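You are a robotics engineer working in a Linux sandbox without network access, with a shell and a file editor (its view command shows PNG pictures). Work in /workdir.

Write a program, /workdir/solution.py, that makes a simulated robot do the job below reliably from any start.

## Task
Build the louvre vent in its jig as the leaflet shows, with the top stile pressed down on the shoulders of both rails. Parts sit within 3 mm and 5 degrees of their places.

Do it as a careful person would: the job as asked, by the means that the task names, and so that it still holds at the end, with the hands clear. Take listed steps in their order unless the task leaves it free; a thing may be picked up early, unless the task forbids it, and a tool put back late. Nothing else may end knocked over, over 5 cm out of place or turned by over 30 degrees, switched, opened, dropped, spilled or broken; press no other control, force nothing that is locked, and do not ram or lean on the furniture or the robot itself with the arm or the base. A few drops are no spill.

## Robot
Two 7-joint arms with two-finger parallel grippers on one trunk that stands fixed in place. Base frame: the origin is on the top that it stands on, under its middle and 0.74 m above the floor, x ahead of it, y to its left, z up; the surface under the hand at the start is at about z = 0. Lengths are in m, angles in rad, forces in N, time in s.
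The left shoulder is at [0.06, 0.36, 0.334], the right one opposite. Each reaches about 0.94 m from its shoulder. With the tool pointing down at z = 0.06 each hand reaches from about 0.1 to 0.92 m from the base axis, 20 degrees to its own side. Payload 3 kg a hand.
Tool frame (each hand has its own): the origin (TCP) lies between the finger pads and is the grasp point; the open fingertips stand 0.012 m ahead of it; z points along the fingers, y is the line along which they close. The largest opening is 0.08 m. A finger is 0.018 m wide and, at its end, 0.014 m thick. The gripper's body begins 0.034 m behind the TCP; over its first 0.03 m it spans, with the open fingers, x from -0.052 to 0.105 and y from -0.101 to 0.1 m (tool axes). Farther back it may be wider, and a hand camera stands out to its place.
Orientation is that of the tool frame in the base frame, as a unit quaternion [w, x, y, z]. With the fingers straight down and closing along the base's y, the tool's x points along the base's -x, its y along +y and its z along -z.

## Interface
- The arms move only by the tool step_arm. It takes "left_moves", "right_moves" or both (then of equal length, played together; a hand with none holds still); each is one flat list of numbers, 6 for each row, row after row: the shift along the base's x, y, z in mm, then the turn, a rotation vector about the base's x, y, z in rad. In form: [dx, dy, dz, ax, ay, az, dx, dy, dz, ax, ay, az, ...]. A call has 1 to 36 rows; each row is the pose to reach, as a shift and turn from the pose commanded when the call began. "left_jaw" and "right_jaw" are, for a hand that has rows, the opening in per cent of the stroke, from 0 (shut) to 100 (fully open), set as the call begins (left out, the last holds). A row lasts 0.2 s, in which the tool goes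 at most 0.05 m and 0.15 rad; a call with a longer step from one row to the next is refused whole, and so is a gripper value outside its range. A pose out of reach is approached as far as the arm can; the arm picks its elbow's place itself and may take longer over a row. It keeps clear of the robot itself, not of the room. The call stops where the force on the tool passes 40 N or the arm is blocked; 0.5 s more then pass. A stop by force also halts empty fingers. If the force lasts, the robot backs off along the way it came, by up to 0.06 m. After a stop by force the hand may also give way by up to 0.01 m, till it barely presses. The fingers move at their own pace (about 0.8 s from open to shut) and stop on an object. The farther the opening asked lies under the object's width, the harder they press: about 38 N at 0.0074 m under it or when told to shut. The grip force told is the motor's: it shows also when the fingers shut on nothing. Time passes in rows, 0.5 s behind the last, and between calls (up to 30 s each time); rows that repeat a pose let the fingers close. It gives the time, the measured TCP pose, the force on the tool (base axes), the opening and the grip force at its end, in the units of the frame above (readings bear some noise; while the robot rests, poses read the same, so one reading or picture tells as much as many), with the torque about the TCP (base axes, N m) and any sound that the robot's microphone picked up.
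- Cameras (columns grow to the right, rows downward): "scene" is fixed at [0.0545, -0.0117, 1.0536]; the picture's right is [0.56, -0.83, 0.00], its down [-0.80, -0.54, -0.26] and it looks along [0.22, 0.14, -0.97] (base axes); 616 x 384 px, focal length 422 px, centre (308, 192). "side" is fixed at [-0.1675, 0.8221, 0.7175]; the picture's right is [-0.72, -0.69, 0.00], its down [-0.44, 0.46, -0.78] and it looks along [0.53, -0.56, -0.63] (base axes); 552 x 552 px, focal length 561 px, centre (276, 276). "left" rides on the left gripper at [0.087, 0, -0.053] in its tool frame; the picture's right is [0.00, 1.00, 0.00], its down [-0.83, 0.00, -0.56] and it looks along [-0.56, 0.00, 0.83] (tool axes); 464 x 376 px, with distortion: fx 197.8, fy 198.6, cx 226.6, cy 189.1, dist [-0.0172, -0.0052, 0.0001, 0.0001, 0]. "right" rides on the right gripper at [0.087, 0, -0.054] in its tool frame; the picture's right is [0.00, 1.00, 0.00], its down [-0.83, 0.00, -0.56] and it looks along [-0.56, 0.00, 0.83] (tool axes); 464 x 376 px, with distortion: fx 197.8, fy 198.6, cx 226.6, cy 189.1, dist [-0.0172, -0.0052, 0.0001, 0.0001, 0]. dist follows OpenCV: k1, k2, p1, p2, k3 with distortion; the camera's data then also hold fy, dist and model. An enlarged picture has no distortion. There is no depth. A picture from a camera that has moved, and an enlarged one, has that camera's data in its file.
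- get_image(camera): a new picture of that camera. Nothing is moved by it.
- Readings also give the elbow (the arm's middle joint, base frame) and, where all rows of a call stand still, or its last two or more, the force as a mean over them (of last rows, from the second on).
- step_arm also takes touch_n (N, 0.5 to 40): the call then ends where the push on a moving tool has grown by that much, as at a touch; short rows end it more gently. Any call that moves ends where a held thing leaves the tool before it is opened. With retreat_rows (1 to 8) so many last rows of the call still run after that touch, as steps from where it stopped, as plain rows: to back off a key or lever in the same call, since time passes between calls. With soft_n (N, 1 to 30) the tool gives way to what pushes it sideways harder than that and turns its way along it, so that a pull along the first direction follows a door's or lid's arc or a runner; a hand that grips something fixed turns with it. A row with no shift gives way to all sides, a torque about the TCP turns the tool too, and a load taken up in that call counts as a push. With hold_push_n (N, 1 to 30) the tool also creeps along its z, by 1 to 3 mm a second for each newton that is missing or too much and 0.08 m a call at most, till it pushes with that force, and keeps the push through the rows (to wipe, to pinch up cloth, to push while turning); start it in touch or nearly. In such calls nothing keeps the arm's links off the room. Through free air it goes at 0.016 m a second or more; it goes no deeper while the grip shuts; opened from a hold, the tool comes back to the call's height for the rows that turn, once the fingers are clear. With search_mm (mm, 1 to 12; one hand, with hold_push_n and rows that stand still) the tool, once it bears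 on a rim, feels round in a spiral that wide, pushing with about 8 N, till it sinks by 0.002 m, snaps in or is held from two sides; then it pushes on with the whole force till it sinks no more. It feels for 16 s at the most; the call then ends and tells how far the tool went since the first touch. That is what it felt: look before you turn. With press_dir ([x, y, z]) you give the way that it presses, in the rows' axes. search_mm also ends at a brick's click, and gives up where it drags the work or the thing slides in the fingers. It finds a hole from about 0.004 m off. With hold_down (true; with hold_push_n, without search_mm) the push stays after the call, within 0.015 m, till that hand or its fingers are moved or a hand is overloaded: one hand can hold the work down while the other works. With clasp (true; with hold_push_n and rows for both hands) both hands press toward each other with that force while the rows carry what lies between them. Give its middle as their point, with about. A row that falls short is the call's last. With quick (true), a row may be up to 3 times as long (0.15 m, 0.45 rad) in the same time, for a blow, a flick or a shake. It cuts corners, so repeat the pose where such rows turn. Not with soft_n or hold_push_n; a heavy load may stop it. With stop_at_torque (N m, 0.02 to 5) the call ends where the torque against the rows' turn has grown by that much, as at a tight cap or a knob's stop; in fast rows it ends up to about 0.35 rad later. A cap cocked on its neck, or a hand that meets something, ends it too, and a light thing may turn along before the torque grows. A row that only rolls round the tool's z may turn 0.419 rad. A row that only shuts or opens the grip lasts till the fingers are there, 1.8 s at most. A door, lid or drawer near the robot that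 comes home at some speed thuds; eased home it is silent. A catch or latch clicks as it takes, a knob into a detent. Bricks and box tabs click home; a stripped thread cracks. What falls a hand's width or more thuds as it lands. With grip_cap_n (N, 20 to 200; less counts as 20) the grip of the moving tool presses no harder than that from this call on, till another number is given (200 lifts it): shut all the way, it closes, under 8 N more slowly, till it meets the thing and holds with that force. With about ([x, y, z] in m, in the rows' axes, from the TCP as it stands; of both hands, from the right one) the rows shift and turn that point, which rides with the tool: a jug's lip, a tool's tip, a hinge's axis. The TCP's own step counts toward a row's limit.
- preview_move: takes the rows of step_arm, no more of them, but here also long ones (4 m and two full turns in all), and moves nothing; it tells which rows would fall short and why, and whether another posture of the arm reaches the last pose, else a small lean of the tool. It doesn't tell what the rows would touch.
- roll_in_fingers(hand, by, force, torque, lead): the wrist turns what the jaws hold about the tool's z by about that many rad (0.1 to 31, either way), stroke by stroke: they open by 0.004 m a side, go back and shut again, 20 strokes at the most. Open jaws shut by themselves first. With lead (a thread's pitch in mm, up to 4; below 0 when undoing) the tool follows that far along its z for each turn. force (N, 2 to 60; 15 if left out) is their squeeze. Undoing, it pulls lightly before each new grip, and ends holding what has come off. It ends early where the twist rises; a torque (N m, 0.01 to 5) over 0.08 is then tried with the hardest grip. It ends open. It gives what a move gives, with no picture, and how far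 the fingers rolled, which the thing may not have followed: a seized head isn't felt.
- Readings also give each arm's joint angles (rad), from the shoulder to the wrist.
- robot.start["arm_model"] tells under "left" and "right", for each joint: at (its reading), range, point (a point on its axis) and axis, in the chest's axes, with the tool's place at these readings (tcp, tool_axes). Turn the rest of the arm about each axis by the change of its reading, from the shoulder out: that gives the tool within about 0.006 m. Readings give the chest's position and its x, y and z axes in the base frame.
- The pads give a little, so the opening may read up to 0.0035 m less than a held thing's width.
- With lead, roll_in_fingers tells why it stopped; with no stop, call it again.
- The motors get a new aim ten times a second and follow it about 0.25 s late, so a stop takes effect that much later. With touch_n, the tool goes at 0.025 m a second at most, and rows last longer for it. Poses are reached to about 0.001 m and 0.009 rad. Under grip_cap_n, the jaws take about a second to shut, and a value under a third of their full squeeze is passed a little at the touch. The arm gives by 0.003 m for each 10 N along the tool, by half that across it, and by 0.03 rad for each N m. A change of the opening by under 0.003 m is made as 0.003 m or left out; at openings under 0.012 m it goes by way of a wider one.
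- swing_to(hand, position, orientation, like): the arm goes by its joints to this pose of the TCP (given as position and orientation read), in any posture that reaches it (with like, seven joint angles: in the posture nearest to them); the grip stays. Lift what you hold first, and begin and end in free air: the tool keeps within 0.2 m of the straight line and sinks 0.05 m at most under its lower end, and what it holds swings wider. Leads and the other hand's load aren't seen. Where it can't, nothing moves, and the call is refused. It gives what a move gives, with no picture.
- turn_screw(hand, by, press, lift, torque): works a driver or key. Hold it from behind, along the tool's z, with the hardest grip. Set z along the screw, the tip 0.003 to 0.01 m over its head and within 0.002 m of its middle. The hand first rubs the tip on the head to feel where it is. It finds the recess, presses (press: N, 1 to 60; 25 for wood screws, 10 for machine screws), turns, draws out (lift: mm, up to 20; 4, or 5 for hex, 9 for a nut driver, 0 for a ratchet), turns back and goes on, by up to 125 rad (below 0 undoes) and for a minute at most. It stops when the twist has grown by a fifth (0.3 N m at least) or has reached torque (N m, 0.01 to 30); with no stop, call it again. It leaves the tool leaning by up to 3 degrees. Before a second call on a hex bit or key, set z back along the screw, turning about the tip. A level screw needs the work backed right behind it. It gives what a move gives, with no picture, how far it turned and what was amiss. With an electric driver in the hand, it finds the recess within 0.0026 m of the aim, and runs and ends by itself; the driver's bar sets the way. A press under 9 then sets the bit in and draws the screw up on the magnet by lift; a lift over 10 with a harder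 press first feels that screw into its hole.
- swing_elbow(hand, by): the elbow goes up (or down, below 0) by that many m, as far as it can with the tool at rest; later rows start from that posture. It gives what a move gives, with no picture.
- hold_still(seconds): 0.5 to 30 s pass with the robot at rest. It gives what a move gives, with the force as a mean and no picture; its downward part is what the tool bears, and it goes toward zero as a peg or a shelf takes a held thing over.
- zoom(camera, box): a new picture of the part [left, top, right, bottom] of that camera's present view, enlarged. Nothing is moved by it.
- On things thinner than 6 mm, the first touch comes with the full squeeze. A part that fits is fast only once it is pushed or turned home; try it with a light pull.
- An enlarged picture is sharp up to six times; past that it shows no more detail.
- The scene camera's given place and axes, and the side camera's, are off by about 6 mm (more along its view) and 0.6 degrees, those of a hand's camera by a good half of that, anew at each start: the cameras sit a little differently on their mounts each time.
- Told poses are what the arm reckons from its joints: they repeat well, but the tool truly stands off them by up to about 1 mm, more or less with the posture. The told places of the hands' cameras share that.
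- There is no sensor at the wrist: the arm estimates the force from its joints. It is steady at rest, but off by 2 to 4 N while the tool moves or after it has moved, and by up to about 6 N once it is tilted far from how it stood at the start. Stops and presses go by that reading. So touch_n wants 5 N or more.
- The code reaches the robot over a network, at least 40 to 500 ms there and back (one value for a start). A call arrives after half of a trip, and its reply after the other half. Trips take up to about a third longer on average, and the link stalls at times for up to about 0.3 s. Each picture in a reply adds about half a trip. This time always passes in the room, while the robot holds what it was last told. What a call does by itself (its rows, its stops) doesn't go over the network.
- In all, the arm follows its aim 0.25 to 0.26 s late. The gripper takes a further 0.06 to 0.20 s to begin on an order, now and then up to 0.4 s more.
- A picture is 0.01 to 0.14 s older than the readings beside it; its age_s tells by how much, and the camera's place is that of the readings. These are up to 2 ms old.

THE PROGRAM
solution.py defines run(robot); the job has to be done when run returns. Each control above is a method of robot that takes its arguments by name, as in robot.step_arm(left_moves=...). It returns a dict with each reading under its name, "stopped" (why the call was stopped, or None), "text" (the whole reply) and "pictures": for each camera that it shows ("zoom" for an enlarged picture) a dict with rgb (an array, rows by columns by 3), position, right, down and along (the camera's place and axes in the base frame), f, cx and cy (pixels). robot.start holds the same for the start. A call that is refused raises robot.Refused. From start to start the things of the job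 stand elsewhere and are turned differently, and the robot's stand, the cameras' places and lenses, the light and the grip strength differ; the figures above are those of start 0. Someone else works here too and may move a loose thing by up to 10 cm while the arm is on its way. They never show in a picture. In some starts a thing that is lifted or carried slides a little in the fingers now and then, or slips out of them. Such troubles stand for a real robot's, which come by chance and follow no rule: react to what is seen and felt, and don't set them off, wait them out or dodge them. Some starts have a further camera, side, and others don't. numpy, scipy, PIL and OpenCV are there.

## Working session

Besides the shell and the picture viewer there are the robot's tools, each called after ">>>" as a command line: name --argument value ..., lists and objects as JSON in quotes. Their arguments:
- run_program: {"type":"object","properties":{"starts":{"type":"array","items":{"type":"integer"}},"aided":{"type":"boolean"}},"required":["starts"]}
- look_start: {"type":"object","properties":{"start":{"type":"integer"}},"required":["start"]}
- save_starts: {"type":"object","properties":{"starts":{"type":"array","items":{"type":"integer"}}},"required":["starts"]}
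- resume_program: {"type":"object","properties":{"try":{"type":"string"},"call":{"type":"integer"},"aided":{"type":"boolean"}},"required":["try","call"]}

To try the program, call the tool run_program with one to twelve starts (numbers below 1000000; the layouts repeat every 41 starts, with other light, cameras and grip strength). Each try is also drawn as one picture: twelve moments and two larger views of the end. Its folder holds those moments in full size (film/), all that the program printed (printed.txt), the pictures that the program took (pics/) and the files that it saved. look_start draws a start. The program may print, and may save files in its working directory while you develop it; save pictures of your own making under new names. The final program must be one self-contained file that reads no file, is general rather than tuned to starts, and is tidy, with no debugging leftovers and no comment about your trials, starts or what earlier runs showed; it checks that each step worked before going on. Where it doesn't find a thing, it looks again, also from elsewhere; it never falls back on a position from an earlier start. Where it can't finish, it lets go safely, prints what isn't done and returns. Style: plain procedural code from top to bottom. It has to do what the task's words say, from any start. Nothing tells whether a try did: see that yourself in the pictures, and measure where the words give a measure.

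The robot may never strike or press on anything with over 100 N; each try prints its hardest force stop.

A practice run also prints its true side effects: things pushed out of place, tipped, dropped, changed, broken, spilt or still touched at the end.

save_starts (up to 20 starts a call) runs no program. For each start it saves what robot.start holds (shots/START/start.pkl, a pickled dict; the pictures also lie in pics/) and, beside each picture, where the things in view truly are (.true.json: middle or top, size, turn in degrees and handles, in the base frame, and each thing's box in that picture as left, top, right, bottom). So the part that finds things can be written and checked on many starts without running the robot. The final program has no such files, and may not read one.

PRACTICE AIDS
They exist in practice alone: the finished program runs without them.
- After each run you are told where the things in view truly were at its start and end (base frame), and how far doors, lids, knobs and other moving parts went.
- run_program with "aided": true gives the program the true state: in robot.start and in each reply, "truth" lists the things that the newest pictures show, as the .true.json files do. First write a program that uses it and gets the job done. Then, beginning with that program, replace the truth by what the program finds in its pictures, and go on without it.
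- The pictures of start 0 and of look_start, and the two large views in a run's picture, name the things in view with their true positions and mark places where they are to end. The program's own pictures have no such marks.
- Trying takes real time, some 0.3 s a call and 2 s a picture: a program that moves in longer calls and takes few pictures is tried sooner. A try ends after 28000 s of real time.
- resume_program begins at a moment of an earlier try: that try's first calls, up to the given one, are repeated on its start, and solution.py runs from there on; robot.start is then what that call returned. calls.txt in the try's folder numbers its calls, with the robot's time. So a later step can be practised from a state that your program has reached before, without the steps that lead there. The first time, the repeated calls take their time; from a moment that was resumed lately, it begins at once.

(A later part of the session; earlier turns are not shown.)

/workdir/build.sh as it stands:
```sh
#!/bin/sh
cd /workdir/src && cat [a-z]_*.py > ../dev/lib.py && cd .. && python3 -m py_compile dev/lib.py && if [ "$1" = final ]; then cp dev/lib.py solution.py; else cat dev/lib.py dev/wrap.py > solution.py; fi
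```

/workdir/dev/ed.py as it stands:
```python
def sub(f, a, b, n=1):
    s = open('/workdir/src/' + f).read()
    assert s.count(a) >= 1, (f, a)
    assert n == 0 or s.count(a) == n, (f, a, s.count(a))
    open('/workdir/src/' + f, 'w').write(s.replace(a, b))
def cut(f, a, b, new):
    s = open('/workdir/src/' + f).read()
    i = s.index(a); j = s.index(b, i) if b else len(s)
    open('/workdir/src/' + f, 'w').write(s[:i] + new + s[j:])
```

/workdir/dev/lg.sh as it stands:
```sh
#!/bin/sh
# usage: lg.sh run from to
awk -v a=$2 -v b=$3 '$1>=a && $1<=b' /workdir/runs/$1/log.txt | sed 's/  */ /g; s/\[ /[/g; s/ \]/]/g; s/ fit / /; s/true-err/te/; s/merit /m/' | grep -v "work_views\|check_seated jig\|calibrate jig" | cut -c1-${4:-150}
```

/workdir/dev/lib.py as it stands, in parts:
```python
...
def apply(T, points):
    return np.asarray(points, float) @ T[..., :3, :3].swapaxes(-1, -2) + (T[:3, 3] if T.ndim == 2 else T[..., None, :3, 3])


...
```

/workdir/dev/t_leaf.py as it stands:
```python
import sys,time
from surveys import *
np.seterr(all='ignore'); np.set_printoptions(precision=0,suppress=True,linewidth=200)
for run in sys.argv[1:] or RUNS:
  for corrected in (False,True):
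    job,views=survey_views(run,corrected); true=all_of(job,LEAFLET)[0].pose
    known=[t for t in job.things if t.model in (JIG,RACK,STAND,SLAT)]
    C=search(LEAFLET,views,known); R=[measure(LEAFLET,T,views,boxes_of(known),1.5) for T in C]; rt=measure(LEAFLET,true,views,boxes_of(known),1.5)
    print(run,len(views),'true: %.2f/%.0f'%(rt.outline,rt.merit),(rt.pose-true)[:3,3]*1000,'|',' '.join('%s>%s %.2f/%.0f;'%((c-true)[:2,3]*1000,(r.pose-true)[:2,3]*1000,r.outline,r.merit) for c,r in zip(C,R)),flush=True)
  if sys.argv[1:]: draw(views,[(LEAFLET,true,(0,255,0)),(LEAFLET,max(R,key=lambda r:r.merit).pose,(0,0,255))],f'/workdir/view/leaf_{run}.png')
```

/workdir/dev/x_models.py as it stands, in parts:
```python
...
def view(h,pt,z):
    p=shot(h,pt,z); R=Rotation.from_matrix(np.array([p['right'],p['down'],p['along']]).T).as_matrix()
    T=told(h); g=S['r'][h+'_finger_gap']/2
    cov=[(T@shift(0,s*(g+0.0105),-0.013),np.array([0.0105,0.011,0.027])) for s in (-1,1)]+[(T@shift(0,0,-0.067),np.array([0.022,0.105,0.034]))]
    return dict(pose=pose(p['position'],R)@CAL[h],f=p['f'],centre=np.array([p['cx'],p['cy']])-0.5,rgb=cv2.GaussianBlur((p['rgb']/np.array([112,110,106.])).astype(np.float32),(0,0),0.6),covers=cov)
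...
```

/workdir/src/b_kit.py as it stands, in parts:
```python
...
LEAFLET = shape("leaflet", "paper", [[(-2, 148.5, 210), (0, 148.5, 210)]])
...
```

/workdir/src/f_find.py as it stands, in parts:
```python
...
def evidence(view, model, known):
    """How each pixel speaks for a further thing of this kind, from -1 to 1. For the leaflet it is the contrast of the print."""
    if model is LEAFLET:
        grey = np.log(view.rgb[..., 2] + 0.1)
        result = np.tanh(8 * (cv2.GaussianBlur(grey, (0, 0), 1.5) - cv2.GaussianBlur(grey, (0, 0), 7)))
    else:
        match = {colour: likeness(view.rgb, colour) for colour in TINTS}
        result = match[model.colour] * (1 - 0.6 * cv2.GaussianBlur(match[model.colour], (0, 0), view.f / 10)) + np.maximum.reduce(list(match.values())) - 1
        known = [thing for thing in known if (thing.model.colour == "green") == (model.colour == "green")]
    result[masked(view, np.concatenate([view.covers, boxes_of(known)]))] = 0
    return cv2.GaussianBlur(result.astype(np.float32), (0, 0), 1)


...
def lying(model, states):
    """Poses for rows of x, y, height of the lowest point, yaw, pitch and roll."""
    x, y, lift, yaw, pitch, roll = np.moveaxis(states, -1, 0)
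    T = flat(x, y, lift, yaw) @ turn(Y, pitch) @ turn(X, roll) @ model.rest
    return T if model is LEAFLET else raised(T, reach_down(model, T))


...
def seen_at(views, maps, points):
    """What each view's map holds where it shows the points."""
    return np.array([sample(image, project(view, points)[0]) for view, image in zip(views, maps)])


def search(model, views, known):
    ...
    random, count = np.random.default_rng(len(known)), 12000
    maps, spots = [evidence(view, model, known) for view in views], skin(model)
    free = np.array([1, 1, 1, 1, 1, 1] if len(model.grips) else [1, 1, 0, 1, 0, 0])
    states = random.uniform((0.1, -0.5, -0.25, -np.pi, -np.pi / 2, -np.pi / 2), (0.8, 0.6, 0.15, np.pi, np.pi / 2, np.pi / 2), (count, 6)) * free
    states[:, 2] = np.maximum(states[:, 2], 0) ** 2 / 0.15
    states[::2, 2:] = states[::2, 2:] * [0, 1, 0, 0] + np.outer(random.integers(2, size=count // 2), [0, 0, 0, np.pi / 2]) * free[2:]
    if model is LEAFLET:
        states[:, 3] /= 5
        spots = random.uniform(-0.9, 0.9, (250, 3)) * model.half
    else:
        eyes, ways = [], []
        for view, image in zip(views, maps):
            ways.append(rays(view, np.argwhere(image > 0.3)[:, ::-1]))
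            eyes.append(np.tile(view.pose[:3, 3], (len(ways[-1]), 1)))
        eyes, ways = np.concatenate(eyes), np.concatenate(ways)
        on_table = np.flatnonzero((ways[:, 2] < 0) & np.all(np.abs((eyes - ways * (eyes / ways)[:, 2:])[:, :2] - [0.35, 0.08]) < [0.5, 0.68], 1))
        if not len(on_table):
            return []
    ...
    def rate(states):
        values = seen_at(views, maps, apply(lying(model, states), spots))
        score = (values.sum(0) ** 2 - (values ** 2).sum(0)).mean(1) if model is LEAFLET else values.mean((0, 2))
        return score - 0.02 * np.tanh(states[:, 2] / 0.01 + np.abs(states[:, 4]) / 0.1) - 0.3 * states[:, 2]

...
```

View /workdir/view/surveys.png

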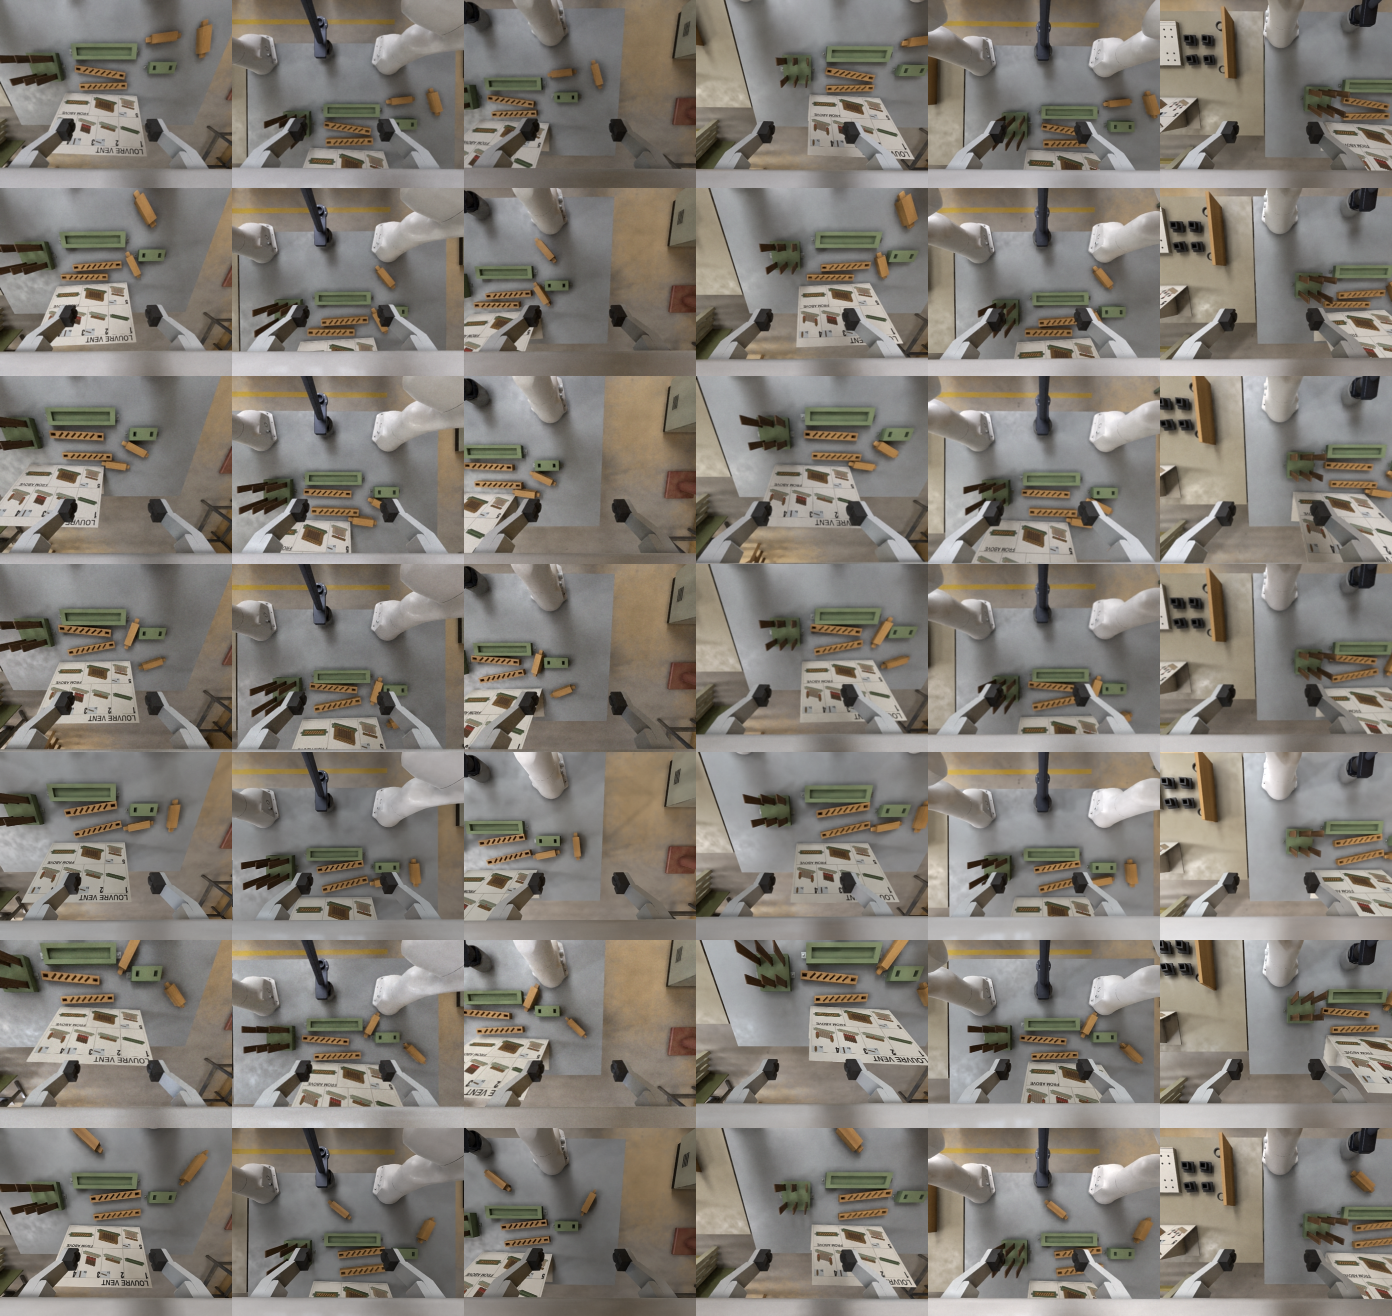

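```bash
cd /workdir; cp -r src src_v22; PYTHONPATH=dev python3 - <<'E'
from ed import *
cut('f_find.py','    """How each pixel speaks for a further thing','        match = {colour','''    """How each pixel speaks for a further thing of this kind, from -1 to 1."""
    if model is LEAFLET:
        blank = cv2.morphologyEx(cv2.GaussianBlur(view.rgb, (0, 0), 1), cv2.MORPH_CLOSE, np.ones((15, 15)))
        result = np.clip(6 * (blank[..., 2] - 1.1), -1, 1) * np.clip(25 * (blank[..., 0] / blank[..., 2] - 1), 0, 1) * 0.7 + np.clip(6 * (blank[..., 2] - 1.1), -1, 0) * 0.3 - 0.2
    else:
''')
sub('f_find.py','''        values = seen_at(views, maps, apply(lying(model, states), spots))
        score = (values.sum(0) ** 2 - (values ** 2).sum(0)).mean(1) if model is LEAFLET else values.mean((0, 2))
''','''        score = seen_at(views, maps, apply(lying(model, states), spots)).mean((0, 2))
''')
sub('f_find.py','''        spots = random.uniform(-0.9, 0.9, (250, 3)) * model.half
''','''        spots = np.r_[spots, random.uniform(-0.9, 0.9, (60, 3)) * model.half]
''')
E
cat dev/ed.py; ./build.sh; cd dev; export OMP_NUM_THREADS=1; time python3 t_leaf.py 2>&1 | cut -c1-220
```

```text
def sub(f, a, b, n=1):
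    s = open('/workdir/src/' + f).read()
    assert s.count(a) >= 1, (f, a)
    assert n == 0 or s.count(a) == n, (f, a, s.count(a))
    open('/workdir/src/' + f, 'w').write(s.replace(a, b))
def cut(f, a, b, new):
    s = open('/workdir/src/' + f).read()
    i = s.index(a); j = s.index(b, i) if b else len(s)
    open('/workdir/src/' + f, 'w').write(s[:i] + new + s[j:])
020_start0 6 true: 0.85/88 [ 4. -4.  1.] | [ 88. -26.]>[119.  26.] 0.36/7; [ 10. -12.]>[ 5. -4.] 0.84/86; [107.  -1.]>[116.  18.] 0.35/7; [ 58. -11.]>[61.  7.] 0.29/5;
020_start0 6 true: 0.97/112 [ 2. -1. -1.] | [ 9. -3.]>[ 2. -1.] 0.97/112; [ 83. -21.]>[91. -3.] 0.32/7; [109.  24.]>[137.  76.] 0.36/7; [139. 107.]>[114.  52.] 0.42/13;
020_start16 6 true: 0.98/174 [ 1. -1.  2.] | [ 5. -4.]>[ 1. -1.] 0.98/174; [  8. -55.]>[ 1. -1.] 0.98/173; [51. -7.]>[63. 30.] 0.31/15; [ 50. -77.]>[ 83. -27.] 0.27/-0;
020_start16 6 true: 0.98/184 [3. 0. 1.] | [ 6. -5.]>[ 3. -0.] 0.98/185; [51. -5.]>[66. 31.] 0.33/18; [  2. -75.]>[ 3. -0.] 0.98/185; [ 51. -77.]>[ 83. -28.] 0.26/-1;
020_start22 6 true: 0.71/105 [-1.  2. -1.] | [  6. -12.]>[-1.  3.] 0.71/105; [66. -2.]>[69. -0.] 0.33/17; [ 11. -79.]>[10. -5.] 0.66/86; [ 48. -94.]>[ 76. -39.] 0.25/-4;
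020_start22 6 true: 0.97/161 [4. 0. 2.] | [  7. -11.]>[4. 0.] 0.97/161; [ 12. -47.]>[4. 1.] 0.97/161; [55. -5.]>[72. 57.] 0.35/26; [ 56. -71.]>[ 90. -21.] 0.24/-2;
020_start8 6 true: 0.98/128 [1. 1. 4.] | [  6. -11.]>[1. 2.] 0.98/127; [87. -1.]>[103.  37.] 0.42/16; [ 22. -64.]>[1. 1.] 0.90/112; [ 84. -34.]>[93.  6.] 0.49/28;
020_start8 6 true: 0.97/139 [2. 0. 2.] | [ 6. -6.]>[2. 1.] 0.97/139; [ 19. -70.]>[ 2. -0.] 0.97/138; [88.  0.]>[104.  37.] 0.33/12; [ 83. -38.]>[109.  16.] 0.37/10;
021_start16 6 true: 0.98/183 [ 1. -1.  3.] | [ 5. -4.]>[ 1. -1.] 0.98/182; [  8. -54.]>[ 1. -1.] 0.98/183; [52. -7.]>[65. 30.] 0.31/15; [ 50. -77.]>[ 86. -27.] 0.26/-2;
021_start16 6 true: 0.99/188 [ 3. -0.  1.] | [ 6. -6.]>[3. 0.] 0.99/188; [52. -7.]>[66. 32.] 0.32/15; [ 8. 31.]>[3. 0.] 0.99/189; [  2. -75.]>[ 3. -0.] 0.99/188;
021_start22 6 true: 0.68/102 [-1.  2. -0.] | [  5. -11.]>[-1.  3.] 0.68/102; [38. -6.]>[46. 30.] 0.36/9; [ 12. -80.]>[ -1. -20.] 0.56/73; [ 48. -91.]>[ 77. -38.] 0.23/-5;
021_start22 6 true: 0.95/151 [4. 1. 2.] | [  5. -11.]>[4. 1.] 0.95/151; [33. -8.]>[29.  7.] 0.36/17; [55. -5.]>[69. 35.] 0.37/24; [ 57. -70.]>[ 90. -21.] 0.25/-0;
021_start27 6 true: 0.87/122 [-1. -6.  4.] | [ 5. -6.]>[-0. -8.] 0.82/116; [76. 23.]>[107. -36.] 0.30/9; [115.   1.]>[116.  -0.] 0.31/7; [35. -5.]>[35. -5.] 0.35/22;
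021_start27 6 true: 0.98/156 [2. 0. 2.] | [ 5. -6.]>[2. 0.] 0.98/156; [72. 28.]>[89.  0.] 0.38/16; [ 10. -71.]>[2. 0.] 0.98/156; [110.  79.]>[151.  45.] 0.33/7;
021_start8 6 true: 0.97/131 [1. 1. 4.] | [  8. -11.]>[1. 2.] 0.97/130; [88.  1.]>[111.  58.] 0.39/8; [ 13. -68.]>[1. 0.] 0.98/129; [116.  -6.]>[118. -30.] 0.40/10;
021_start8 6 true: 0.97/143 [2. 1. 2.] | [ 5. -7.]>[2. 1.] 0.97/142; [86. -1.]>[100.  37.] 0.34/9; [ 17. -68.]>[2. 0.] 0.97/141; [ 80. -35.]>[95.  4.] 0.34/6;
022_start42 6 true: 0.97/105 [-3. -2. -3.] | [ 1. -9.]>[-3. -3.] 0.97/104; [95. -3.]>[107.  30.] 0.40/9; [122.   1.]>[ 95. -23.] 0.34/9; [120.  30.]>[117.  51.] 0.37/6;
022_start42 6 true: 0.98/93 [ 1. -0. -1.] | [  7. -11.]>[1. 0.] 0.98/92; [95.  1.]>[107.  35.] 0.47/14; [114.  31.]>[108.  10.] 0.52/18; [118.  14.]>[160.  57.] 0.39/7;
022_start43 6 true: 0.95/106 [-0. -1. -0.] | [ 5. -3.]>[-0. -1.] 0.95/105; [ 77. -20.]>[83. -4.] 0.42/15; [ 11. -66.]>[-0. -1.] 0.95/105; [169. 161.]>[141. 109.] 0.38/5;
022_start43 6 true: 0.95/97 [ 1. -0. -2.] | [ 6. -2.]>[ 1. -1.] 0.95/97; [ 79. -21.]>[87. -3.] 0.46/16; [108.  18.]>[116.  33.] 0.39/10; [ 15. -67.]>[ 1. -1.] 0.95/97;
022_start44 6 true: 0.91/83 [ 3.  1. -2.] | [ 5. -6.]>[3. 1.] 0.92/84; [113.   9.]>[114.   4.] 0.37/9; [ 48. -12.]>[ 46. -12.] 0.38/10; [129. -12.]>[129. -11.] 0.28/3;
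022_start44 6 true: 0.95/73 [ 2. -0. -0.] | [ 9. -2.]>[ 2. -1.] 0.95/72; [115.   3.]>[117.   3.] 0.39/10; [152. -11.]>[197.  32.] 0.39/6; [118. -23.]>[127.  -6.] 0.38/6;
022_start45 6 true: 0.96/96 [ 1. -3.  3.] | [ 10. -14.]>[ 2. -3.] 0.95/95; [ 14. -74.]>[ 2. -3.] 0.95/94; [128.  -4.]>[115.  55.] 0.38/9; [93. 18.]>[78. 35.] 0.38/14;
022_start45 6 true: 0.96/119 [-0. -1.  3.] | [127. 123.]>[ 68. 132.] 0.34/20; [  5. -10.]>[ 0. -1.] 0.97/119; [179.  67.]>[165.  73.] 0.34/9; [  9. -74.]>[ 0. -2.] 0.95/119;
022_start47 6 true: 0.97/113 [1. 1. 2.] | [14. -5.]>[2. 2.] 0.97/109; [101. -11.]>[123.  19.] 0.28/4; [127. -10.]>[162.  16.] 0.40/8; [ 94. -44.]>[100.  -3.] 0.40/16;
022_start47 6 true: 0.96/127 [0. 1. 1.] | [ 10. -13.]>[1. 1.] 0.96/127; [ 93. -44.]>[107.  -5.] 0.44/17; [109.  -2.]>[141.  49.] 0.36/5; [118. -16.]>[120. -15.] 0.33/9;
022_start48 6 true: 0.94/79 [-2. -5. -3.] | [ 5. -8.]>[-2. -6.] 0.93/79; [118. -19.]>[117. -19.] 0.36/8; [ 85. -13.]>[97. 27.] 0.44/18; [106.  22.]>[133.  74.] 0.34/6;
022_start48 6 true: 0.98/110 [ 0. -0.  1.] | [ 6. -3.]>[ 0. -0.] 0.98/110; [ 31. -18.]>[ 32. -16.] 0.45/16; [90. -5.]>[108.  32.] 0.31/6; [ 92. -44.]>[100.  -2.] 0.42/21;
022_start51 6 true: 0.87/96 [ 1.  0. -0.] | [ 10. -10.]>[1. 1.] 0.87/95; [114.  11.]>[118.  -8.] 0.37/10; [116.  17.]>[114.  17.] 0.34/3; [128. -21.]>[120.  17.] 0.41/9;
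022_start51 6 true: 0.97/104 [ 1. -1. -0.] | [  8. -19.]>[ 1. -1.] 0.97/104; [116.  12.]>[119.  10.] 0.39/9; [116.   9.]>[117.   6.] 0.31/4; [129. -20.]>[130. -19.] 0.40/11;
022_start52 6 true: 0.74/156 [2. 1. 4.] | [ 9. -9.]>[2. 2.] 0.74/155; [ 13. -71.]>[ 3. -0.] 0.80/150; [51. 17.]>[62. -2.] 0.35/17; [156.  47.]>[113.  89.] 0.34/11;
022_start52 6 true: 0.97/196 [3. 3. 2.] | [ 9. -3.]>[3. 3.] 0.97/195; [ 14. -70.]>[3. 3.] 0.98/194; [50. 20.]>[54.  4.] 0.35/17; [114.  18.]>[117.   2.] 0.36/9;
022_start55 6 true: 0.81/74 [-2.  1.  0.] | [ 5. -9.]>[-1.  4.] 0.85/73; [113.  10.]>[143.  59.] 0.34/6; [128. -13.]>[170.  31.] 0.37/8; [85. -4.]>[95. 16.] 0.37/10;
022_start55 6 true: 0.98/91 [ 0.  1. -0.] | [  7. -12.]>[1. 0.] 0.98/91; [124.  -1.]>[125.  -3.] 0.35/5; [89. -2.]>[96. 19.] 0.40/10; [ 89. -44.]>[94. -5.] 0.50/21;
022_start56 6 true: 0.96/154 [ 3.  1. -3.] | [  6. -10.]>[3. 0.] 0.96/155; [ 67. -18.]>[91. 31.] 0.37/22; [ 95. -18.]>[103.   0.] 0.37/14; [ 54. -75.]>[ 86. -23.] 0.34/14;
022_start56 6 true: 0.99/187 [ 2. -0.  2.] | [  7. -11.]>[ 2. -1.] 0.99/188; [54. -8.]>[52. -9.] 0.39/20; [ 39. -12.]>[ 34. -11.] 0.40/20; [ 99. -19.]>[100. -15.] 0.33/10;
022_start58 6 true: 0.95/87 [ 2.  0. -2.] | [  2. -11.]>[2. 0.] 0.95/88; [ 81. -26.]>[104.  27.] 0.38/11; [110. -36.]>[152.   7.] 0.39/5; [104.  -4.]>[113.  16.] 0.33/6;
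022_start58 6 true: 0.97/73 [ 2. -0. -2.] | [ 3. -6.]>[ 2. -1.] 0.97/73; [ 80. -27.]>[104.  27.] 0.39/10; [111.  30.]>[ 84. -25.] 0.39/9; [139.   3.]>[126.  62.] 0.47/10;
022_start68 6 true: 0.87/123 [ 2. -2.  2.] | [  5. -10.]>[ 2. -2.] 0.87/124; [77. 31.]>[109. -26.] 0.34/17; [142.  -2.]>[105.  44.] 0.36/12; [ 5. 61.]>[ 2. -1.] 0.88/123;
022_start68 6 true: 0.97/155 [1. 1. 2.] | [ 4. -9.]>[1. 1.] 0.98/156; [77. 32.]>[111. -26.] 0.33/13; [  6. -64.]>[1. 1.] 0.97/155; [ 5. 63.]>[1. 1.] 0.98/156;
real	3m9.373s
user	3m4.006s
sys	0m6.733s
```

```bash
cd /workdir; PYTHONPATH=dev python3 - <<'E'
from ed import *
cut('f_find.py','        result = np.clip(6 * (blank','    else:\n        match','''        bright, warm = np.clip(6 * (blank[..., 2] - 1.1), -1, 1), np.clip(25 * (blank[..., 0] / blank[..., 2] - 1), 0, 1)
        result = 0.7 * np.minimum(bright, warm) - 0.2
''')
E
./build.sh; (cd dev; OMP_NUM_THREADS=1 python3 t_leaf.py > leaf_out.txt 2>&1 &) ; dev/lg.sh 022_start45 150 480 230
```

```text
 154.7 closed right gap 33.8 of 34.0
 158.0 measured_near stile f011 out 0.43 ends 0.13 n 137 m133 d [0.1 -0.4 0.1] [0.2 -0. 0.1] te [-0.3 -1. 0.8]
 158.0 measure_load stile f012 out 0.95 ends 0.80 n 104 m140 d [0.1 -0.5 0.1] [0.2 -0. 0.] te [0.7 -1.1 0.8]
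 158.0 measure_load stile f013 out 0.22 ends 0.69 n 90 m1 d [-0.8 4.2 0.5] [1.1 0.1 -0.2] te [-3.3 -67.6 -67.5]
 158.0 measure_load stile f014 out 0.21 ends 0.80 n 122 m28 d [-0.5 -0.8 -2.4] [0.2 -0. 0.] te [-0.9 -24.1 -32.3]
 158.0 measure_load stile f015 out 0.24 ends 0.83 n 96 m4 d [1.1 7. -4.9] [3.2 -0.3 0.2] te [-0.8 -51.3 -54.4]
 158.0 measure_load stile f016 out 0.18 ends 0.67 n 87 m-1 d [0.2 10.1 -6.5] [4.6 -0.1 -0.1] te [-2.3 -59.8 -59.]
 158.0 measure_load stile f017 out 0.32 ends 0.80 n 107 m11 d [0.6 -3.9 -3.1] [-1.6 0.1 -0.] te [-0.9 -52.7 -40.8]
 158.0 measure_load stile f018 out 0.19 ends 0.67 n 101 m2 d [0.7 6.9 -0.7] [5.2 -0.4 0.3] te [0.4 -12.9 -24.2]
 158.0 measured_near stile f019 out 0.43 ends 0.13 n 137 m130 d [-0. 0. -0.] [0. 0. 0.] te [-0.3 -1. 0.8]
 158.0 put right the bottom stile cost 0.7
 158.0 SWING right off [-0.07, 0.01, 0.04, 0.0, -0.04, -0.01, 0.02]
 164.3 STOP stopped (right hand): the held thing left the tool; the commanded pose is now the measured one gaps 0.0799 0.0
 164.3 PRINT the stile slipped out of the right hand
 177.8 SWING right off [0.08, -0.0, -0.08, -0.0, 0.0, 0.01, -0.0]
 181.7 found (3 s) stile [365. 28. 13.] missing []
 181.7 study stile
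 190.6 measure stile f020 out 0.96 ends 0.95 m391 [365.5 28.1 12.2] up [-0. -0. 1.] te [-0.5 -0.9 0.2]
 190.6 pick right stile at [365.5 28.1 12.2] grip [0. 0. 14.] z[0. 0. -1.] y[0. 1. 0.] cost 2.1
 198.1 look_again stile f021 out 0.97 ends 0.90 n 103 m138 d [0.6 -0. 0.3] [-0.1 0. 0.1] te [0.1 -1. 0.5]
 204.9 closed right gap 33.8 of 34.0
 208.2 measured_near stile f022 out 0.42 ends 0.12 n 139 m136 d [0.2 -0.1 -0.2] [0. 0. -0.2] te [0.1 -0.9 0.4]
 208.2 measure_load stile f023 out 0.95 ends 0.80 n 105 m144 d [0.2 -0.2 -0.2] [0. 0. -0.2] te [0.1 -0.9 0.5]
 208.2 measure_load stile f024 out 0.37 ends 0.80 n 91 m29 d [0.1 4.1 7.] [-0.7 -0.1 0.2] te [-1.2 16.3 -7.9]
 208.2 measure_load stile f025 out 0.95 ends 0.80 n 108 m95 d [-0. 1.6 13.6] [-8.2 -0.8 -0.2] te [1. -9.6 0.5]
 208.2 measure_load stile f026 out 0.95 ends 0.80 n 108 m95 d [0.2 -0.7 14.7] [-7.6 -0.7 -0.2] te [1. -9.6 0.5]
 208.2 measure_load stile f027 out 0.96 ends 0.80 n 129 m173 d [1.1 -10.3 2.6] [2.4 0.2 -0.2] te [3. -30.7 0.5]
 208.2 measure_load stile f028 out 0.96 ends 0.80 n 129 m172 d [1. -10. 3.5] [1.4 0.1 -0.2] te [3. -30.7 0.5]
 208.2 measure_load stile f029 out 0.96 ends 0.80 n 130 m175 d [0.9 -8.7 11.2] [-1.7 -0.2 -0.2] te [3. -30.7 0.5]
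 208.2 measured_near stile f030 out 0.43 ends 0.13 n 155 m168 d [-0. 0. -0.] [-0. 0. -0.] te [3. -30.7 0.4]
 208.2 put right the bottom stile cost 1.4
 208.2 SWING right off [-0.05, 0.0, 0.05, 0.0, -0.03, 0.0, 0.02]
 214.2 measured_near stile f032 out 0.96 ends 0.69 n 186 m220 d [-0.1 -0. -0.6] [0. 0. -0.1] te [0.2 -31. -0.2]
 218.6 measured_near stile f034 out 0.96 ends 0.75 n 157 m198 d [-0.8 -0.1 0.3] [-0.1 0. -0.2] te [-0.2 -31.3 0.2]
 223.4 feel right F 18 short 15.3 at [285.4 79.9 44.6] force [-0.8 -0.1 -0.7] load [284.6 49.5 30.4]
 226.5 feel right F 18 short 14.2 at [285. 80.2 43.5] force [0.8 2. 0.3] load [284.5 49.9 29.2]
 229.6 feel right F 18 short 14.4 at [285.4 80.1 43.7] force [0. 0.6 1.3] load [284.4 49.8 29.4]
 232.8 feel right F 18 short 13.6 at [284.8 79.8 42.9] force [0. 0.2 -0.4] load [284.3 49.4 28.7]
 235.9 feel right F 18 short 13.6 at [285.5 80.2 42.9] force [-1. 1.1 2.8] load [284.6 49.9 28.6]
 237.8 measured_near stile f036 out 0.94 ends 0.69 n 143 m187 d [-0.5 -0.2 0.7] [2.9 0. 0.2] te [-0.6 -30.8 -1.1]
 239.9 measured_near stile f038 out 0.95 ends 0.69 n 139 m185 d [-0.3 0.3 0.3] [-0. 0. 0.2] te [0. -31.3 0.1]
 244.7 feel right F 18 short 15.9 at [285.1 80.6 42.6] force [0.6 0.8 0.6] load [284.7 49.7 30.8]
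 247.5 feel right F 18 short 15.8 at [285.2 80.5 42.5] force [0.4 1.3 0.3] load [285. 49.6 30.7]
 250.3 feel right F 18 short 15.8 at [285.3 80.7 42.5] force [-0.2 0.7 2.1] load [284.8 49.8 30.7]
 253.2 feel right F 18 short 15.6 at [285. 80.4 42.3] force [1.1 2. 0.9] load [284.9 49.5 30.5]
 256.3 feel right F 18 short 15.1 at [285.4 80.6 41.8] force [0.2 0.7 1.2] load [284.9 49.7 30.1]
 258.2 PRINT the bottom stile did not go in
 258.2 put right the bottom stile cost 1.5
 261.7 measured_near stile f040 out 0.65 ends 0.35 n 135 m184 d [0.5 0.1 -0.9] [3.4 -0. 0.4] te [0.1 -30.7 -1.2]
 261.7 measure_load stile f041 out 0.97 ends 0.80 n 108 m172 d [0.5 -0.1 -0.9] [3.5 -0. 0.3] te [0.2 -30.9 -1.2]
 261.7 measure_load stile f042 out 0.40 ends 0.75 n 45 m16 d [0.7 18.4 -2.3] [6.2 -0.1 0.] te [0.5 -18.9 -84.2]
 261.7 measure_load stile f043 out 0.21 ends 0.67 n 54 m9 d [0.3 5.5 -0.7] [2.1 -0. 0.] te [0. -48. -73.3]
 261.7 measure_load stile f044 out 0.22 ends 0.83 n 107 m25 d [0. -5.3 -0.1] [-6.3 0.1 -0.2] te [0. 4.4 -30.3]
 261.7 measure_load stile f045 out 0.29 ends 0.80 n 73 m8 d [-0. 0.9 3.8] [0.3 -0. 0.1] te [-0.3 -39.9 -52.6]
 261.7 measure_load stile f046 out 0.26 ends 0.33 n 99 m22 d [-0. 3.2 7.4] [3.4 -0. -0.] te [-0.1 14.3 -7.8]
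 261.7 measure_load stile f047 out 0.30 ends 0.83 n 86 m32 d [0.8 -6.1 0.6] [-1.2 -0.1 0.5] te [0.8 13. -7.]
 261.7 measured_near stile f049 out 0.77 ends 0.47 n 135 m190 d [-0. 0. -0.] [-0. 0. 0.] te [0.2 -30.9 -1.2]
 268.4 measured_near stile f051 out 0.95 ends 0.75 n 129 m179 d [-0.8 0. 0.] [-0.1 0. 0.3] te [-0.7 -30.9 0.1]
 273.0 feel right F 18 short 15.7 at [285.3 81.3 41.5] force [-0.2 -0.2 1.9] load [284.3 49.7 30.8]
 275.9 feel right F 18 short 14.8 at [285. 81.1 40.6] force [0.9 1.8 -1.] load [284.3 49.4 29.9]
 278.9 feel right F 18 short 14.6 at [285.5 81.2 40.4] force [0.5 0.4 2.2] load [284.5 49.6 29.7]
 281.8 feel right F 18 short 14.4 at [284.8 81.3 40.2] force [0. 0.2 2.1] load [284.2 49.6 29.5]
 285.0 feel right F 18 short 14.1 at [285.3 81.6 39.8] force [0.1 1.5 0.3] load [284.3 50. 29.1]
 286.9 measured_near stile f053 out 0.49 ends 0.19 n 125 m167 d [-0.5 0.1 -0.3] [3.3 -0. 0.2] te [-0.4 -30.3 -1.9]
 286.9 measure_load stile f054 out 0.93 ends 0.80 n 99 m151 d [0.1 0.2 0.2] [3.4 -0. 0.1] te [0.1 -30.2 -1.5]
 286.9 measure_load stile f055 out 0.13 ends 0.40 n 27 m3 d [-0.9 -5.5 0.8] [-1.8 -0. 0.] te [-0.8 -52.3 -91.6]
 286.9 measure_load stile f056 out 0.21 ends 0.80 n 40 m8 d [-0.6 2.8 3.8] [2.6 -0.1 0.1] te [-0.3 1.7 -39.8]
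 286.9 measure_load stile f057 out 0.24 ends 0.67 n 26 m7 d [0.2 7.1 0.4] [2. -0. 0.] te [0.3 -41.3 -79.1]
 286.9 measure_load stile f058 out 0.28 ends 0.67 n 26 m6 d [0.2 0.7 -0.4] [-0.5 0. -0.] te [0.2 -50.4 -70.9]
 286.9 measure_load stile f059 out 0.45 ends 0.83 n 48 m17 d [-0. -1.5 4.7] [1.6 -0.1 0.1] te [0.5 44.7 7.7]
 286.9 measure_load stile f060 out 0.32 ends 0.67 n 28 m7 d [0.1 2.8 -1.8] [0.5 0. -0.] te [0.3 -21.5 -56.9]
 286.9 measured_near stile f062 out 0.49 ends 0.19 n 123 m168 d [-0.6 -0. -0.5] [-0.1 -0. 0.1] te [-0.5 -30.3 -1.9]
 291.0 measured_near stile f064 out 0.95 ends 0.75 n 122 m171 d [-0.5 -0.3 0.2] [-0. -0. 0.3] te [-0.1 -30.7 -0.2]
 295.7 feel right F 18 short 16.0 at [285.5 81.5 40.] force [0.6 1. 1.9] load [284.9 49.2 30.9]
 298.6 feel right F 18 short 15.4 at [285.6 81.9 39.4] force [1.6 1.1 -0.1] load [284.9 49.6 30.3]
 301.6 feel right F 18 short 14.7 at [285.7 82.3 38.7] force [0.5 0.3 3.3] load [284.9 50. 29.6]
 304.6 feel right F 18 short 14.6 at [284.7 81.8 38.6] force [1.1 2. 1.6] load [284.4 49.5 29.5]
 307.8 feel right F 18 short 14.7 at [285.4 82.3 38.7] force [0.3 1.7 0.7] load [284.6 50. 29.5]
 309.7 PRINT the bottom stile did not go in
 309.7 hand_over right stile grip [-70. 0. -6.] z[0. 0. 1.] y[0. -1. 0.] cost 15.5
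 330.8 measured_near stile f065 out 0.89 ends 0.59 n 236 m232 d [0.8 2.2 0.5] [2.9 -0.3 -0.] te [1.7 7.5 -29.1]
 338.3 closed left gap 33.8 of 34.0
 350.7 hand_over left stile grip [0. 0. 14.] z[0. 0. -1.] y[0. 1. 0.] cost 8.7
 372.4 measured_near stile f066 out 0.63 ends 0.33 n 176 m147 d [-0.4 -0.3 0.1] [0.1 0.2 -0.2] te [22.3 -4.8 21.1]
 372.4 measure_load stile f067 out 0.76 ends 0.46 n 145 m125 d [-0.5 -0.3 0.1] [0.1 0.1 -0.2] te [22.2 -4.8 21.1]
 372.4 measure_load stile f068 out 0.51 ends 0.21 n 102 m64 d [-7.1 -10.9 -2.6] [-3.4 1. 4.] te [-42.8 6.5 -37.3]
 372.4 measure_load stile f069 out 0.49 ends 0.19 n 112 m70 d [0.6 -3.4 2.1] [-3.4 1. 4.] te [-26.7 7. -23.5]
 372.4 measure_load stile f070 out 0.66 ends 0.44 n 94 m44 d [-2.9 -18.9 3.6] [-3.3 1.2 4.] te [-51.9 15.8 -46.8]
 372.4 measure_load stile f071 out 0.72 ends 0.42 n 105 m90 d [6.1 -11.9 8.9] [-2.3 0.8 2.8] te [-22. 3.4 -18.7]
 372.4 measure_load stile f072 out 0.61 ends 0.31 n 104 m66 d [-9.3 -5.7 -5.8] [-3.1 0.8 3.6] te [-41.8 5.6 -36.1]
 372.4 measure_load stile f073 out 0.74 ends 0.44 n 104 m88 d [-1. -8. 1.8] [-1.8 0.6 2.1] te [-21.9 3.3 -18.6]
 372.4 measured_near stile f074 out 0.67 ends 0.37 n 178 m147 d [0.1 0. -0.1] [-0. 0. -0.] te [22.3 -4.8 21.]
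 382.6 closed right gap 33.8 of 34.0
 395.6 SWING left off [-0.15, 0.08, 0.03, 0.01, 0.09, -0.07, -0.1]
 400.1 put right the bottom stile cost 2.1
 408.2 measured_near stile f076 out 0.98 ends 0.96 n 171 m176 d [-0. -0.1 -0.3] [-0. 0. -0.1] te [-0. -30.8 0.3]
 412.5 measured_near stile f078 out 0.96 ends 0.75 n 136 m168 d [-0.2 0.6 -0.3] [0. 0. 0.2] te [0.2 -30.3 -0.1]
 417.3 feel right F 18 short 13.6 at [285. 49. 42.9] force [1.3 1.4 0.5] load [284.8 49.2 28.6]
 420.2 feel right F 18 short 13.7 at [285.3 49.4 42.9] force [0.4 2.1 1.2] load [285.1 49.5 28.6]
 423.1 feel right F 18 short 13.3 at [285.3 49.5 42.5] force [0.3 -0.1 -0.5] load [285.1 49.6 28.2]
 426.1 feel right F 18 short 12.7 at [285.1 49.3 42.] force [0.6 0. 0.5] load [284.9 49.5 27.7]
 430.6 check_seated stile f080 out 0.47 ends 0.17 n 172 m194 d [-0.2 -1.1 2.2] [2. 0. 0.3] te [-0.4 -31.7 -1.]
 430.6 PRINT the stile is not in its seat
 452.5 found (4 s) stile [283. 78. 31.] missing []
 452.5 study stile
 460.0 SWING left off [0.06, 0.0, -0.06, -0.0, -0.01, -0.0, 0.01]
 463.4 measure stile f081 out 0.83 ends 0.53 m91 [277. 78.5 18.2] up [0. -1. -0.] te [-8. -1.5 -12.8]
 463.4 study stile
 463.4 SWING left off [0.07, -0.0, -0.07, -0.0, 0.01, 0.0, -0.0]
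 478.0 measure stile f082 out 0.98 ends 0.96 m384 [469.4 59.5 14.1] up [-0. -0. 1.] te [-1.6 0.5 2.1]
 478.0 drag left stile [92.4 -38.3 0.] cost 8.9
```

```bash
cd /workdir/runs/022_start45; python3 -c "
import cv2,numpy as np,glob
ims=[cv2.imread(glob.glob(f'f{n:03d}_*.jpg')[0]) for n in (22,23,29,32)]
cv2.imwrite('/workdir/view/a.png',np.vstack([np.hstack(ims[:2]),np.hstack(ims[2:])]))"
```

```text
(no output)
```

View /workdir/view/a.png

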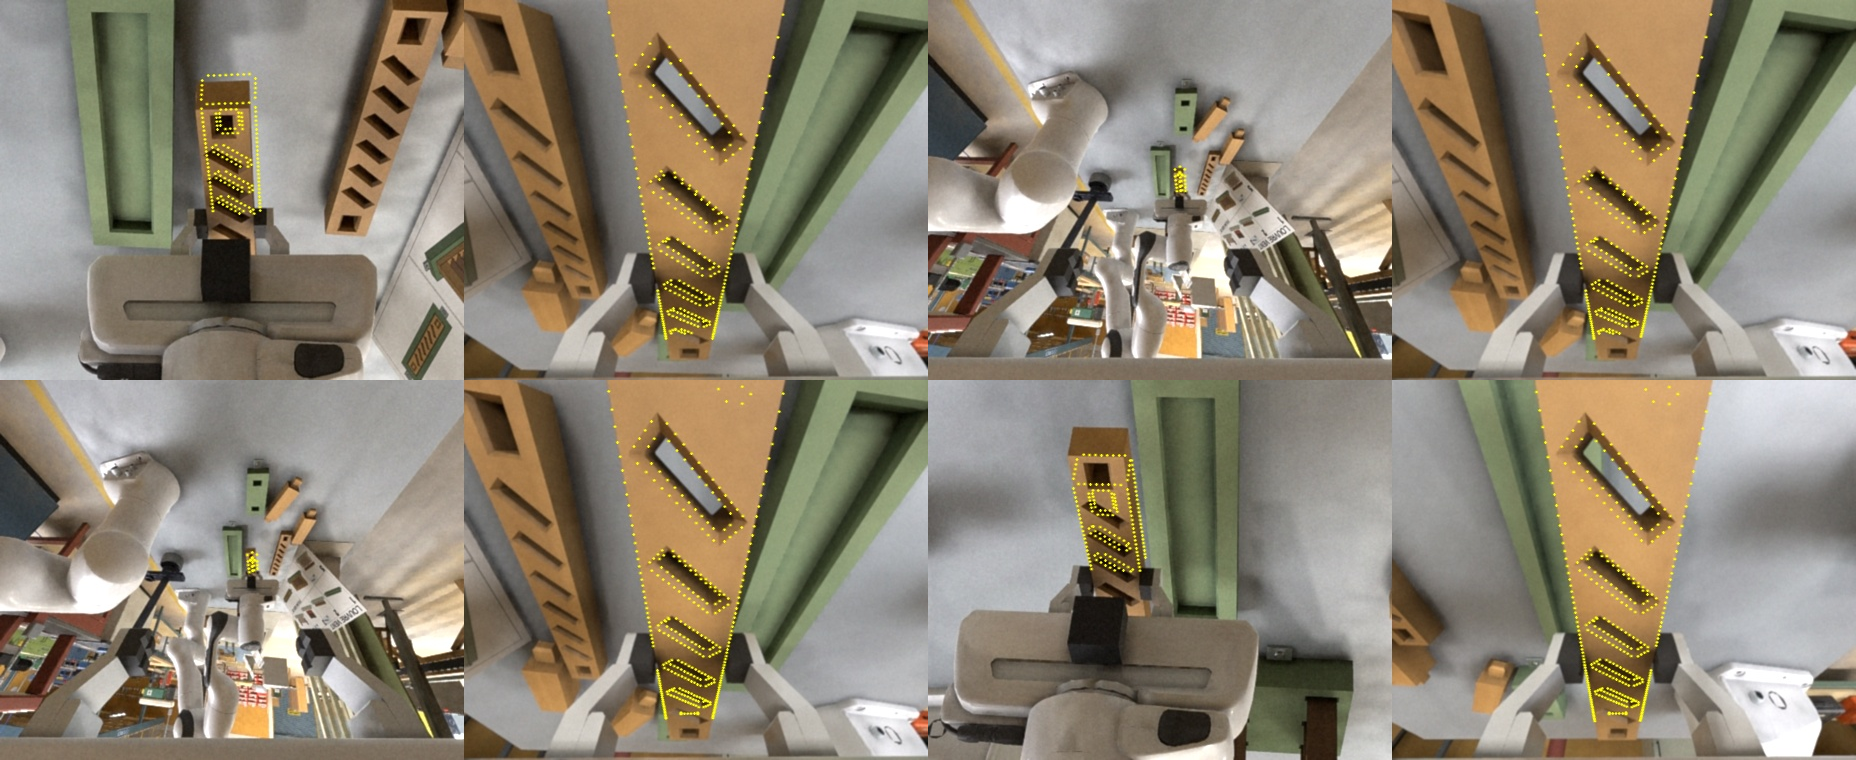

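```bash
cd /workdir; cat dev/leaf_out.txt | awk -F'|' '{print $1,"|",$2}' | cut -c1-130 | head -50; for r in runs/022_*; do echo $r $(grep -c "fit work_views" $r/log.txt) $(grep -c "fit measured_near" $r/log.txt) $(grep -c "fit measure_load" $r/log.txt) $(grep calibrated $r/log.txt | sed 's/array//g; s/  */ /g' | cut -c20-); done; grep -h "fit work_views" runs/022_start45/log.txt | head -12 | cut -c1-150
```

```text
020_start0 6 true: 0.85/88 [ 4. -4.  1.]  |  [ 87. -26.]>[118.  27.] 0.35/7; [12. -4.]>[ 5. -4.] 0.85/86; [107.  -4.]>[138.  50.] 
020_start0 6 true: 0.97/112 [ 2. -1. -1.]  |  [10. -4.]>[ 2. -1.] 0.97/112; [ 83. -21.]>[91. -3.] 0.33/7; [108.  24.]>[137.  76.] 
020_start16 6 true: 0.98/174 [ 1. -1.  2.]  |  [ 5. -4.]>[ 1. -1.] 0.98/174; [51. -7.]>[63. 30.] 0.30/14; [ 92. -22.]>[126.  24.] 
020_start16 6 true: 0.98/184 [3. 0. 1.]  |  [ 6. -5.]>[ 3. -0.] 0.98/185; [  7. -37.]>[ 3. -0.] 0.98/185; [52. -5.]>[67. 32.] 0.37
020_start22 6 true: 0.71/105 [-1.  2. -1.]  |  [  6. -12.]>[-1.  3.] 0.71/105; [39. -7.]>[46. 30.] 0.35/10; [ 55. -65.]>[ 87. -17.
020_start22 6 true: 0.97/161 [4. 0. 2.]  |  [  7. -11.]>[4. 0.] 0.97/161; [ 17. -43.]>[4. 1.] 0.97/161; [35. -6.]>[32. -4.] 0.35/8
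020_start8 6 true: 0.98/128 [1. 1. 4.]  |  [  7. -11.]>[1. 2.] 0.98/127; [88.  0.]>[102.  37.] 0.35/10; [118.   3.]>[124. -38.] 0.
020_start8 6 true: 0.97/139 [2. 0. 2.]  |  [ 5. -9.]>[2. 1.] 0.97/139; [ 18. -67.]>[2. 0.] 0.97/138; [87.  0.]>[110.  56.] 0.37/10
021_start16 6 true: 0.98/183 [ 1. -1.  3.]  |  [ 5. -3.]>[ 1. -1.] 0.98/183; [52. -7.]>[49. -5.] 0.32/12; [ 91. -22.]>[99. -6.] 0.
021_start16 6 true: 0.99/188 [ 3. -0.  1.]  |  [ 6. -5.]>[3. 0.] 0.99/188; [51. -8.]>[66. 32.] 0.34/17; [ 92. -21.]>[127.  25.] 0.
runs/022_start42 0 34 0 ig [335.5 100.1 0. ] [([ 2.7, 4. , -2.5, -3.6, -1.9, 4.8]), ([ 2.1, 1.5, 1.2, -4.1, 4.4, 4.2])]
runs/022_start43 13 33 7 ig [334.8 99.9 0. ] [([ 0.7, 0.5, -4.6, 2.7, -1.4, -3.5]), ([ 3.3, 2.8, 1.7, -1.4, -3.9, -2.5])]
runs/022_start44 0 32 0 g [335.5 -0.2 0. ] [([ 0.6, 0.7, -4.8, -3.1, 0. , 3.1]), ([-1.5, -0.4, -4.8, 2.9, -2.8, 0.2])]
runs/022_start45 43 73 105 ig [284.7 49.4 0. ] [([ 1. , -1.2, 1.2, -0.2, -0.4, -0.2]), ([-0.1, -1.7, 7.8, 0.4, 6.4, -1.1])]
runs/022_start47 7 34 14 g [335.3 150.1 0. ] [([ 2.5, -2.6, -0. , 0.1, -2.2, 3. ]), ([-0.1, 0.5, 3.1, 1.3, -1.3, -0.6])]
runs/022_start48 0 34 0 ig [335.1 99.6 0. ] [([ 4.4, -5.3, 1.3, -1.3, 0.2, -1.6]), ([ 4.1, 1.1, 1. , -3.6, 2.6, 1.7])]
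runs/022_start51 0 37 0 ig [335.4 -0.1 0. ] [([-0.7, -0.6, 2.5, 0.1, -1.1, -1. ]), ([ 0.5, -2.2, -8.3, 1.3, 1.1, 2.4])]
runs/022_start52 20 54 7 ig [235.1 0.8 0. ] [([ 0.8, 1.9, 8.8, -5. , -0.7, 1.6]), ([ 3.3, 0. , -1.3, 2.3, 0.7, 4.8])]
runs/022_start55 0 32 0 ig [284.9 50. 0. ] [([-0.7, 1.2, -3.9, -1.2, -0.5, 2.7]), ([ 2.5, -0.6, -6.8, 0.6, 0.8, 0.7])]
runs/022_start56 0 34 7 g [184.9 49.8 0. ] [([ 0.3, 0.6, -4.6, 1.5, -2.9, 4.3]), ([-2.3, 1.1, -5.1, -4.1, 1.7, -0.8])]
runs/022_start58 0 32 0 g [335.3 149.7 0. ] [([-1.9, 2. , -1.7, 5.4, 1.6, -6.1]), ([ 4.5, 0.1, -1.1, -1.6, -2. , -1. ])]
runs/022_start68 33 37 21 ig [184.7 -0.4 0. ] [([ 2.4, 1.2, 1. , -0.3, -2.4, 4.3]), ([ 1.7, -0. , 6.6, -1.7, -1.3, -4.1])]
 214.2   fit work_views jig f031 out 0.93 ends 0.67 n 41 merit 89 d [-3.5 -0.   0.8] [-0. -0. -0.] 
 218.6   fit work_views jig f033 out 0.90 ends 0.71 n 38 merit 36 d [-2.8 -0.1  0.7] [ 0. -0.  0.] 
 237.8   fit work_views jig f035 out 0.93 ends 0.86 n 39 merit 38 d [-2.7 -0.5  1.1] [ 0. -0.  0.] 
 239.9   fit work_views jig f037 out 0.92 ends 0.86 n 36 merit 29 d [-2.6 -0.2  0.7] [ 0. -0.  0.] 
 261.7   fit work_views jig f039 out 0.46 ends 0.83 n 36 merit 27 d [-2.4  0.   0.3] [ 0. -0.  0.] 
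 261.7   fit work_views jig f048 out 0.70 ends 0.40 n 35 merit 36 d [-3.  -0.   0.4] [ 0. -0.  0.] 
 268.4   fit work_views jig f050 out 0.92 ends 0.86 n 34 merit 30 d [-2.7 -0.1  0.6] [ 0. -0.  0.] 
 286.9   fit work_views jig f052 out 0.92 ends 0.86 n 34 merit 29 d [-2.4 -0.6  1. ] [ 0. -0.  0.] 
 286.9   fit work_views jig f061 out 0.92 ends 0.86 n 35 merit 34 d [-2.5 -0.5  1. ] [ 0. -0.  0.] 
 291.0   fit work_views jig f063 out 0.92 ends 0.86 n 33 merit 29 d [-2.6 -0.2  0.7] [ 0. -0.  0.] 
 408.2   fit work_views jig f075 out 0.87 ends 0.67 n 60 merit 76 d [-3.6 -0.   0.7] [-0. -0. -0.] 
 412.5   fit work_views jig f077 out 0.55 ends 0.25 n 46 merit 39 d [-3.1 -0.   0.6] [-0. -0. -0.] 
```

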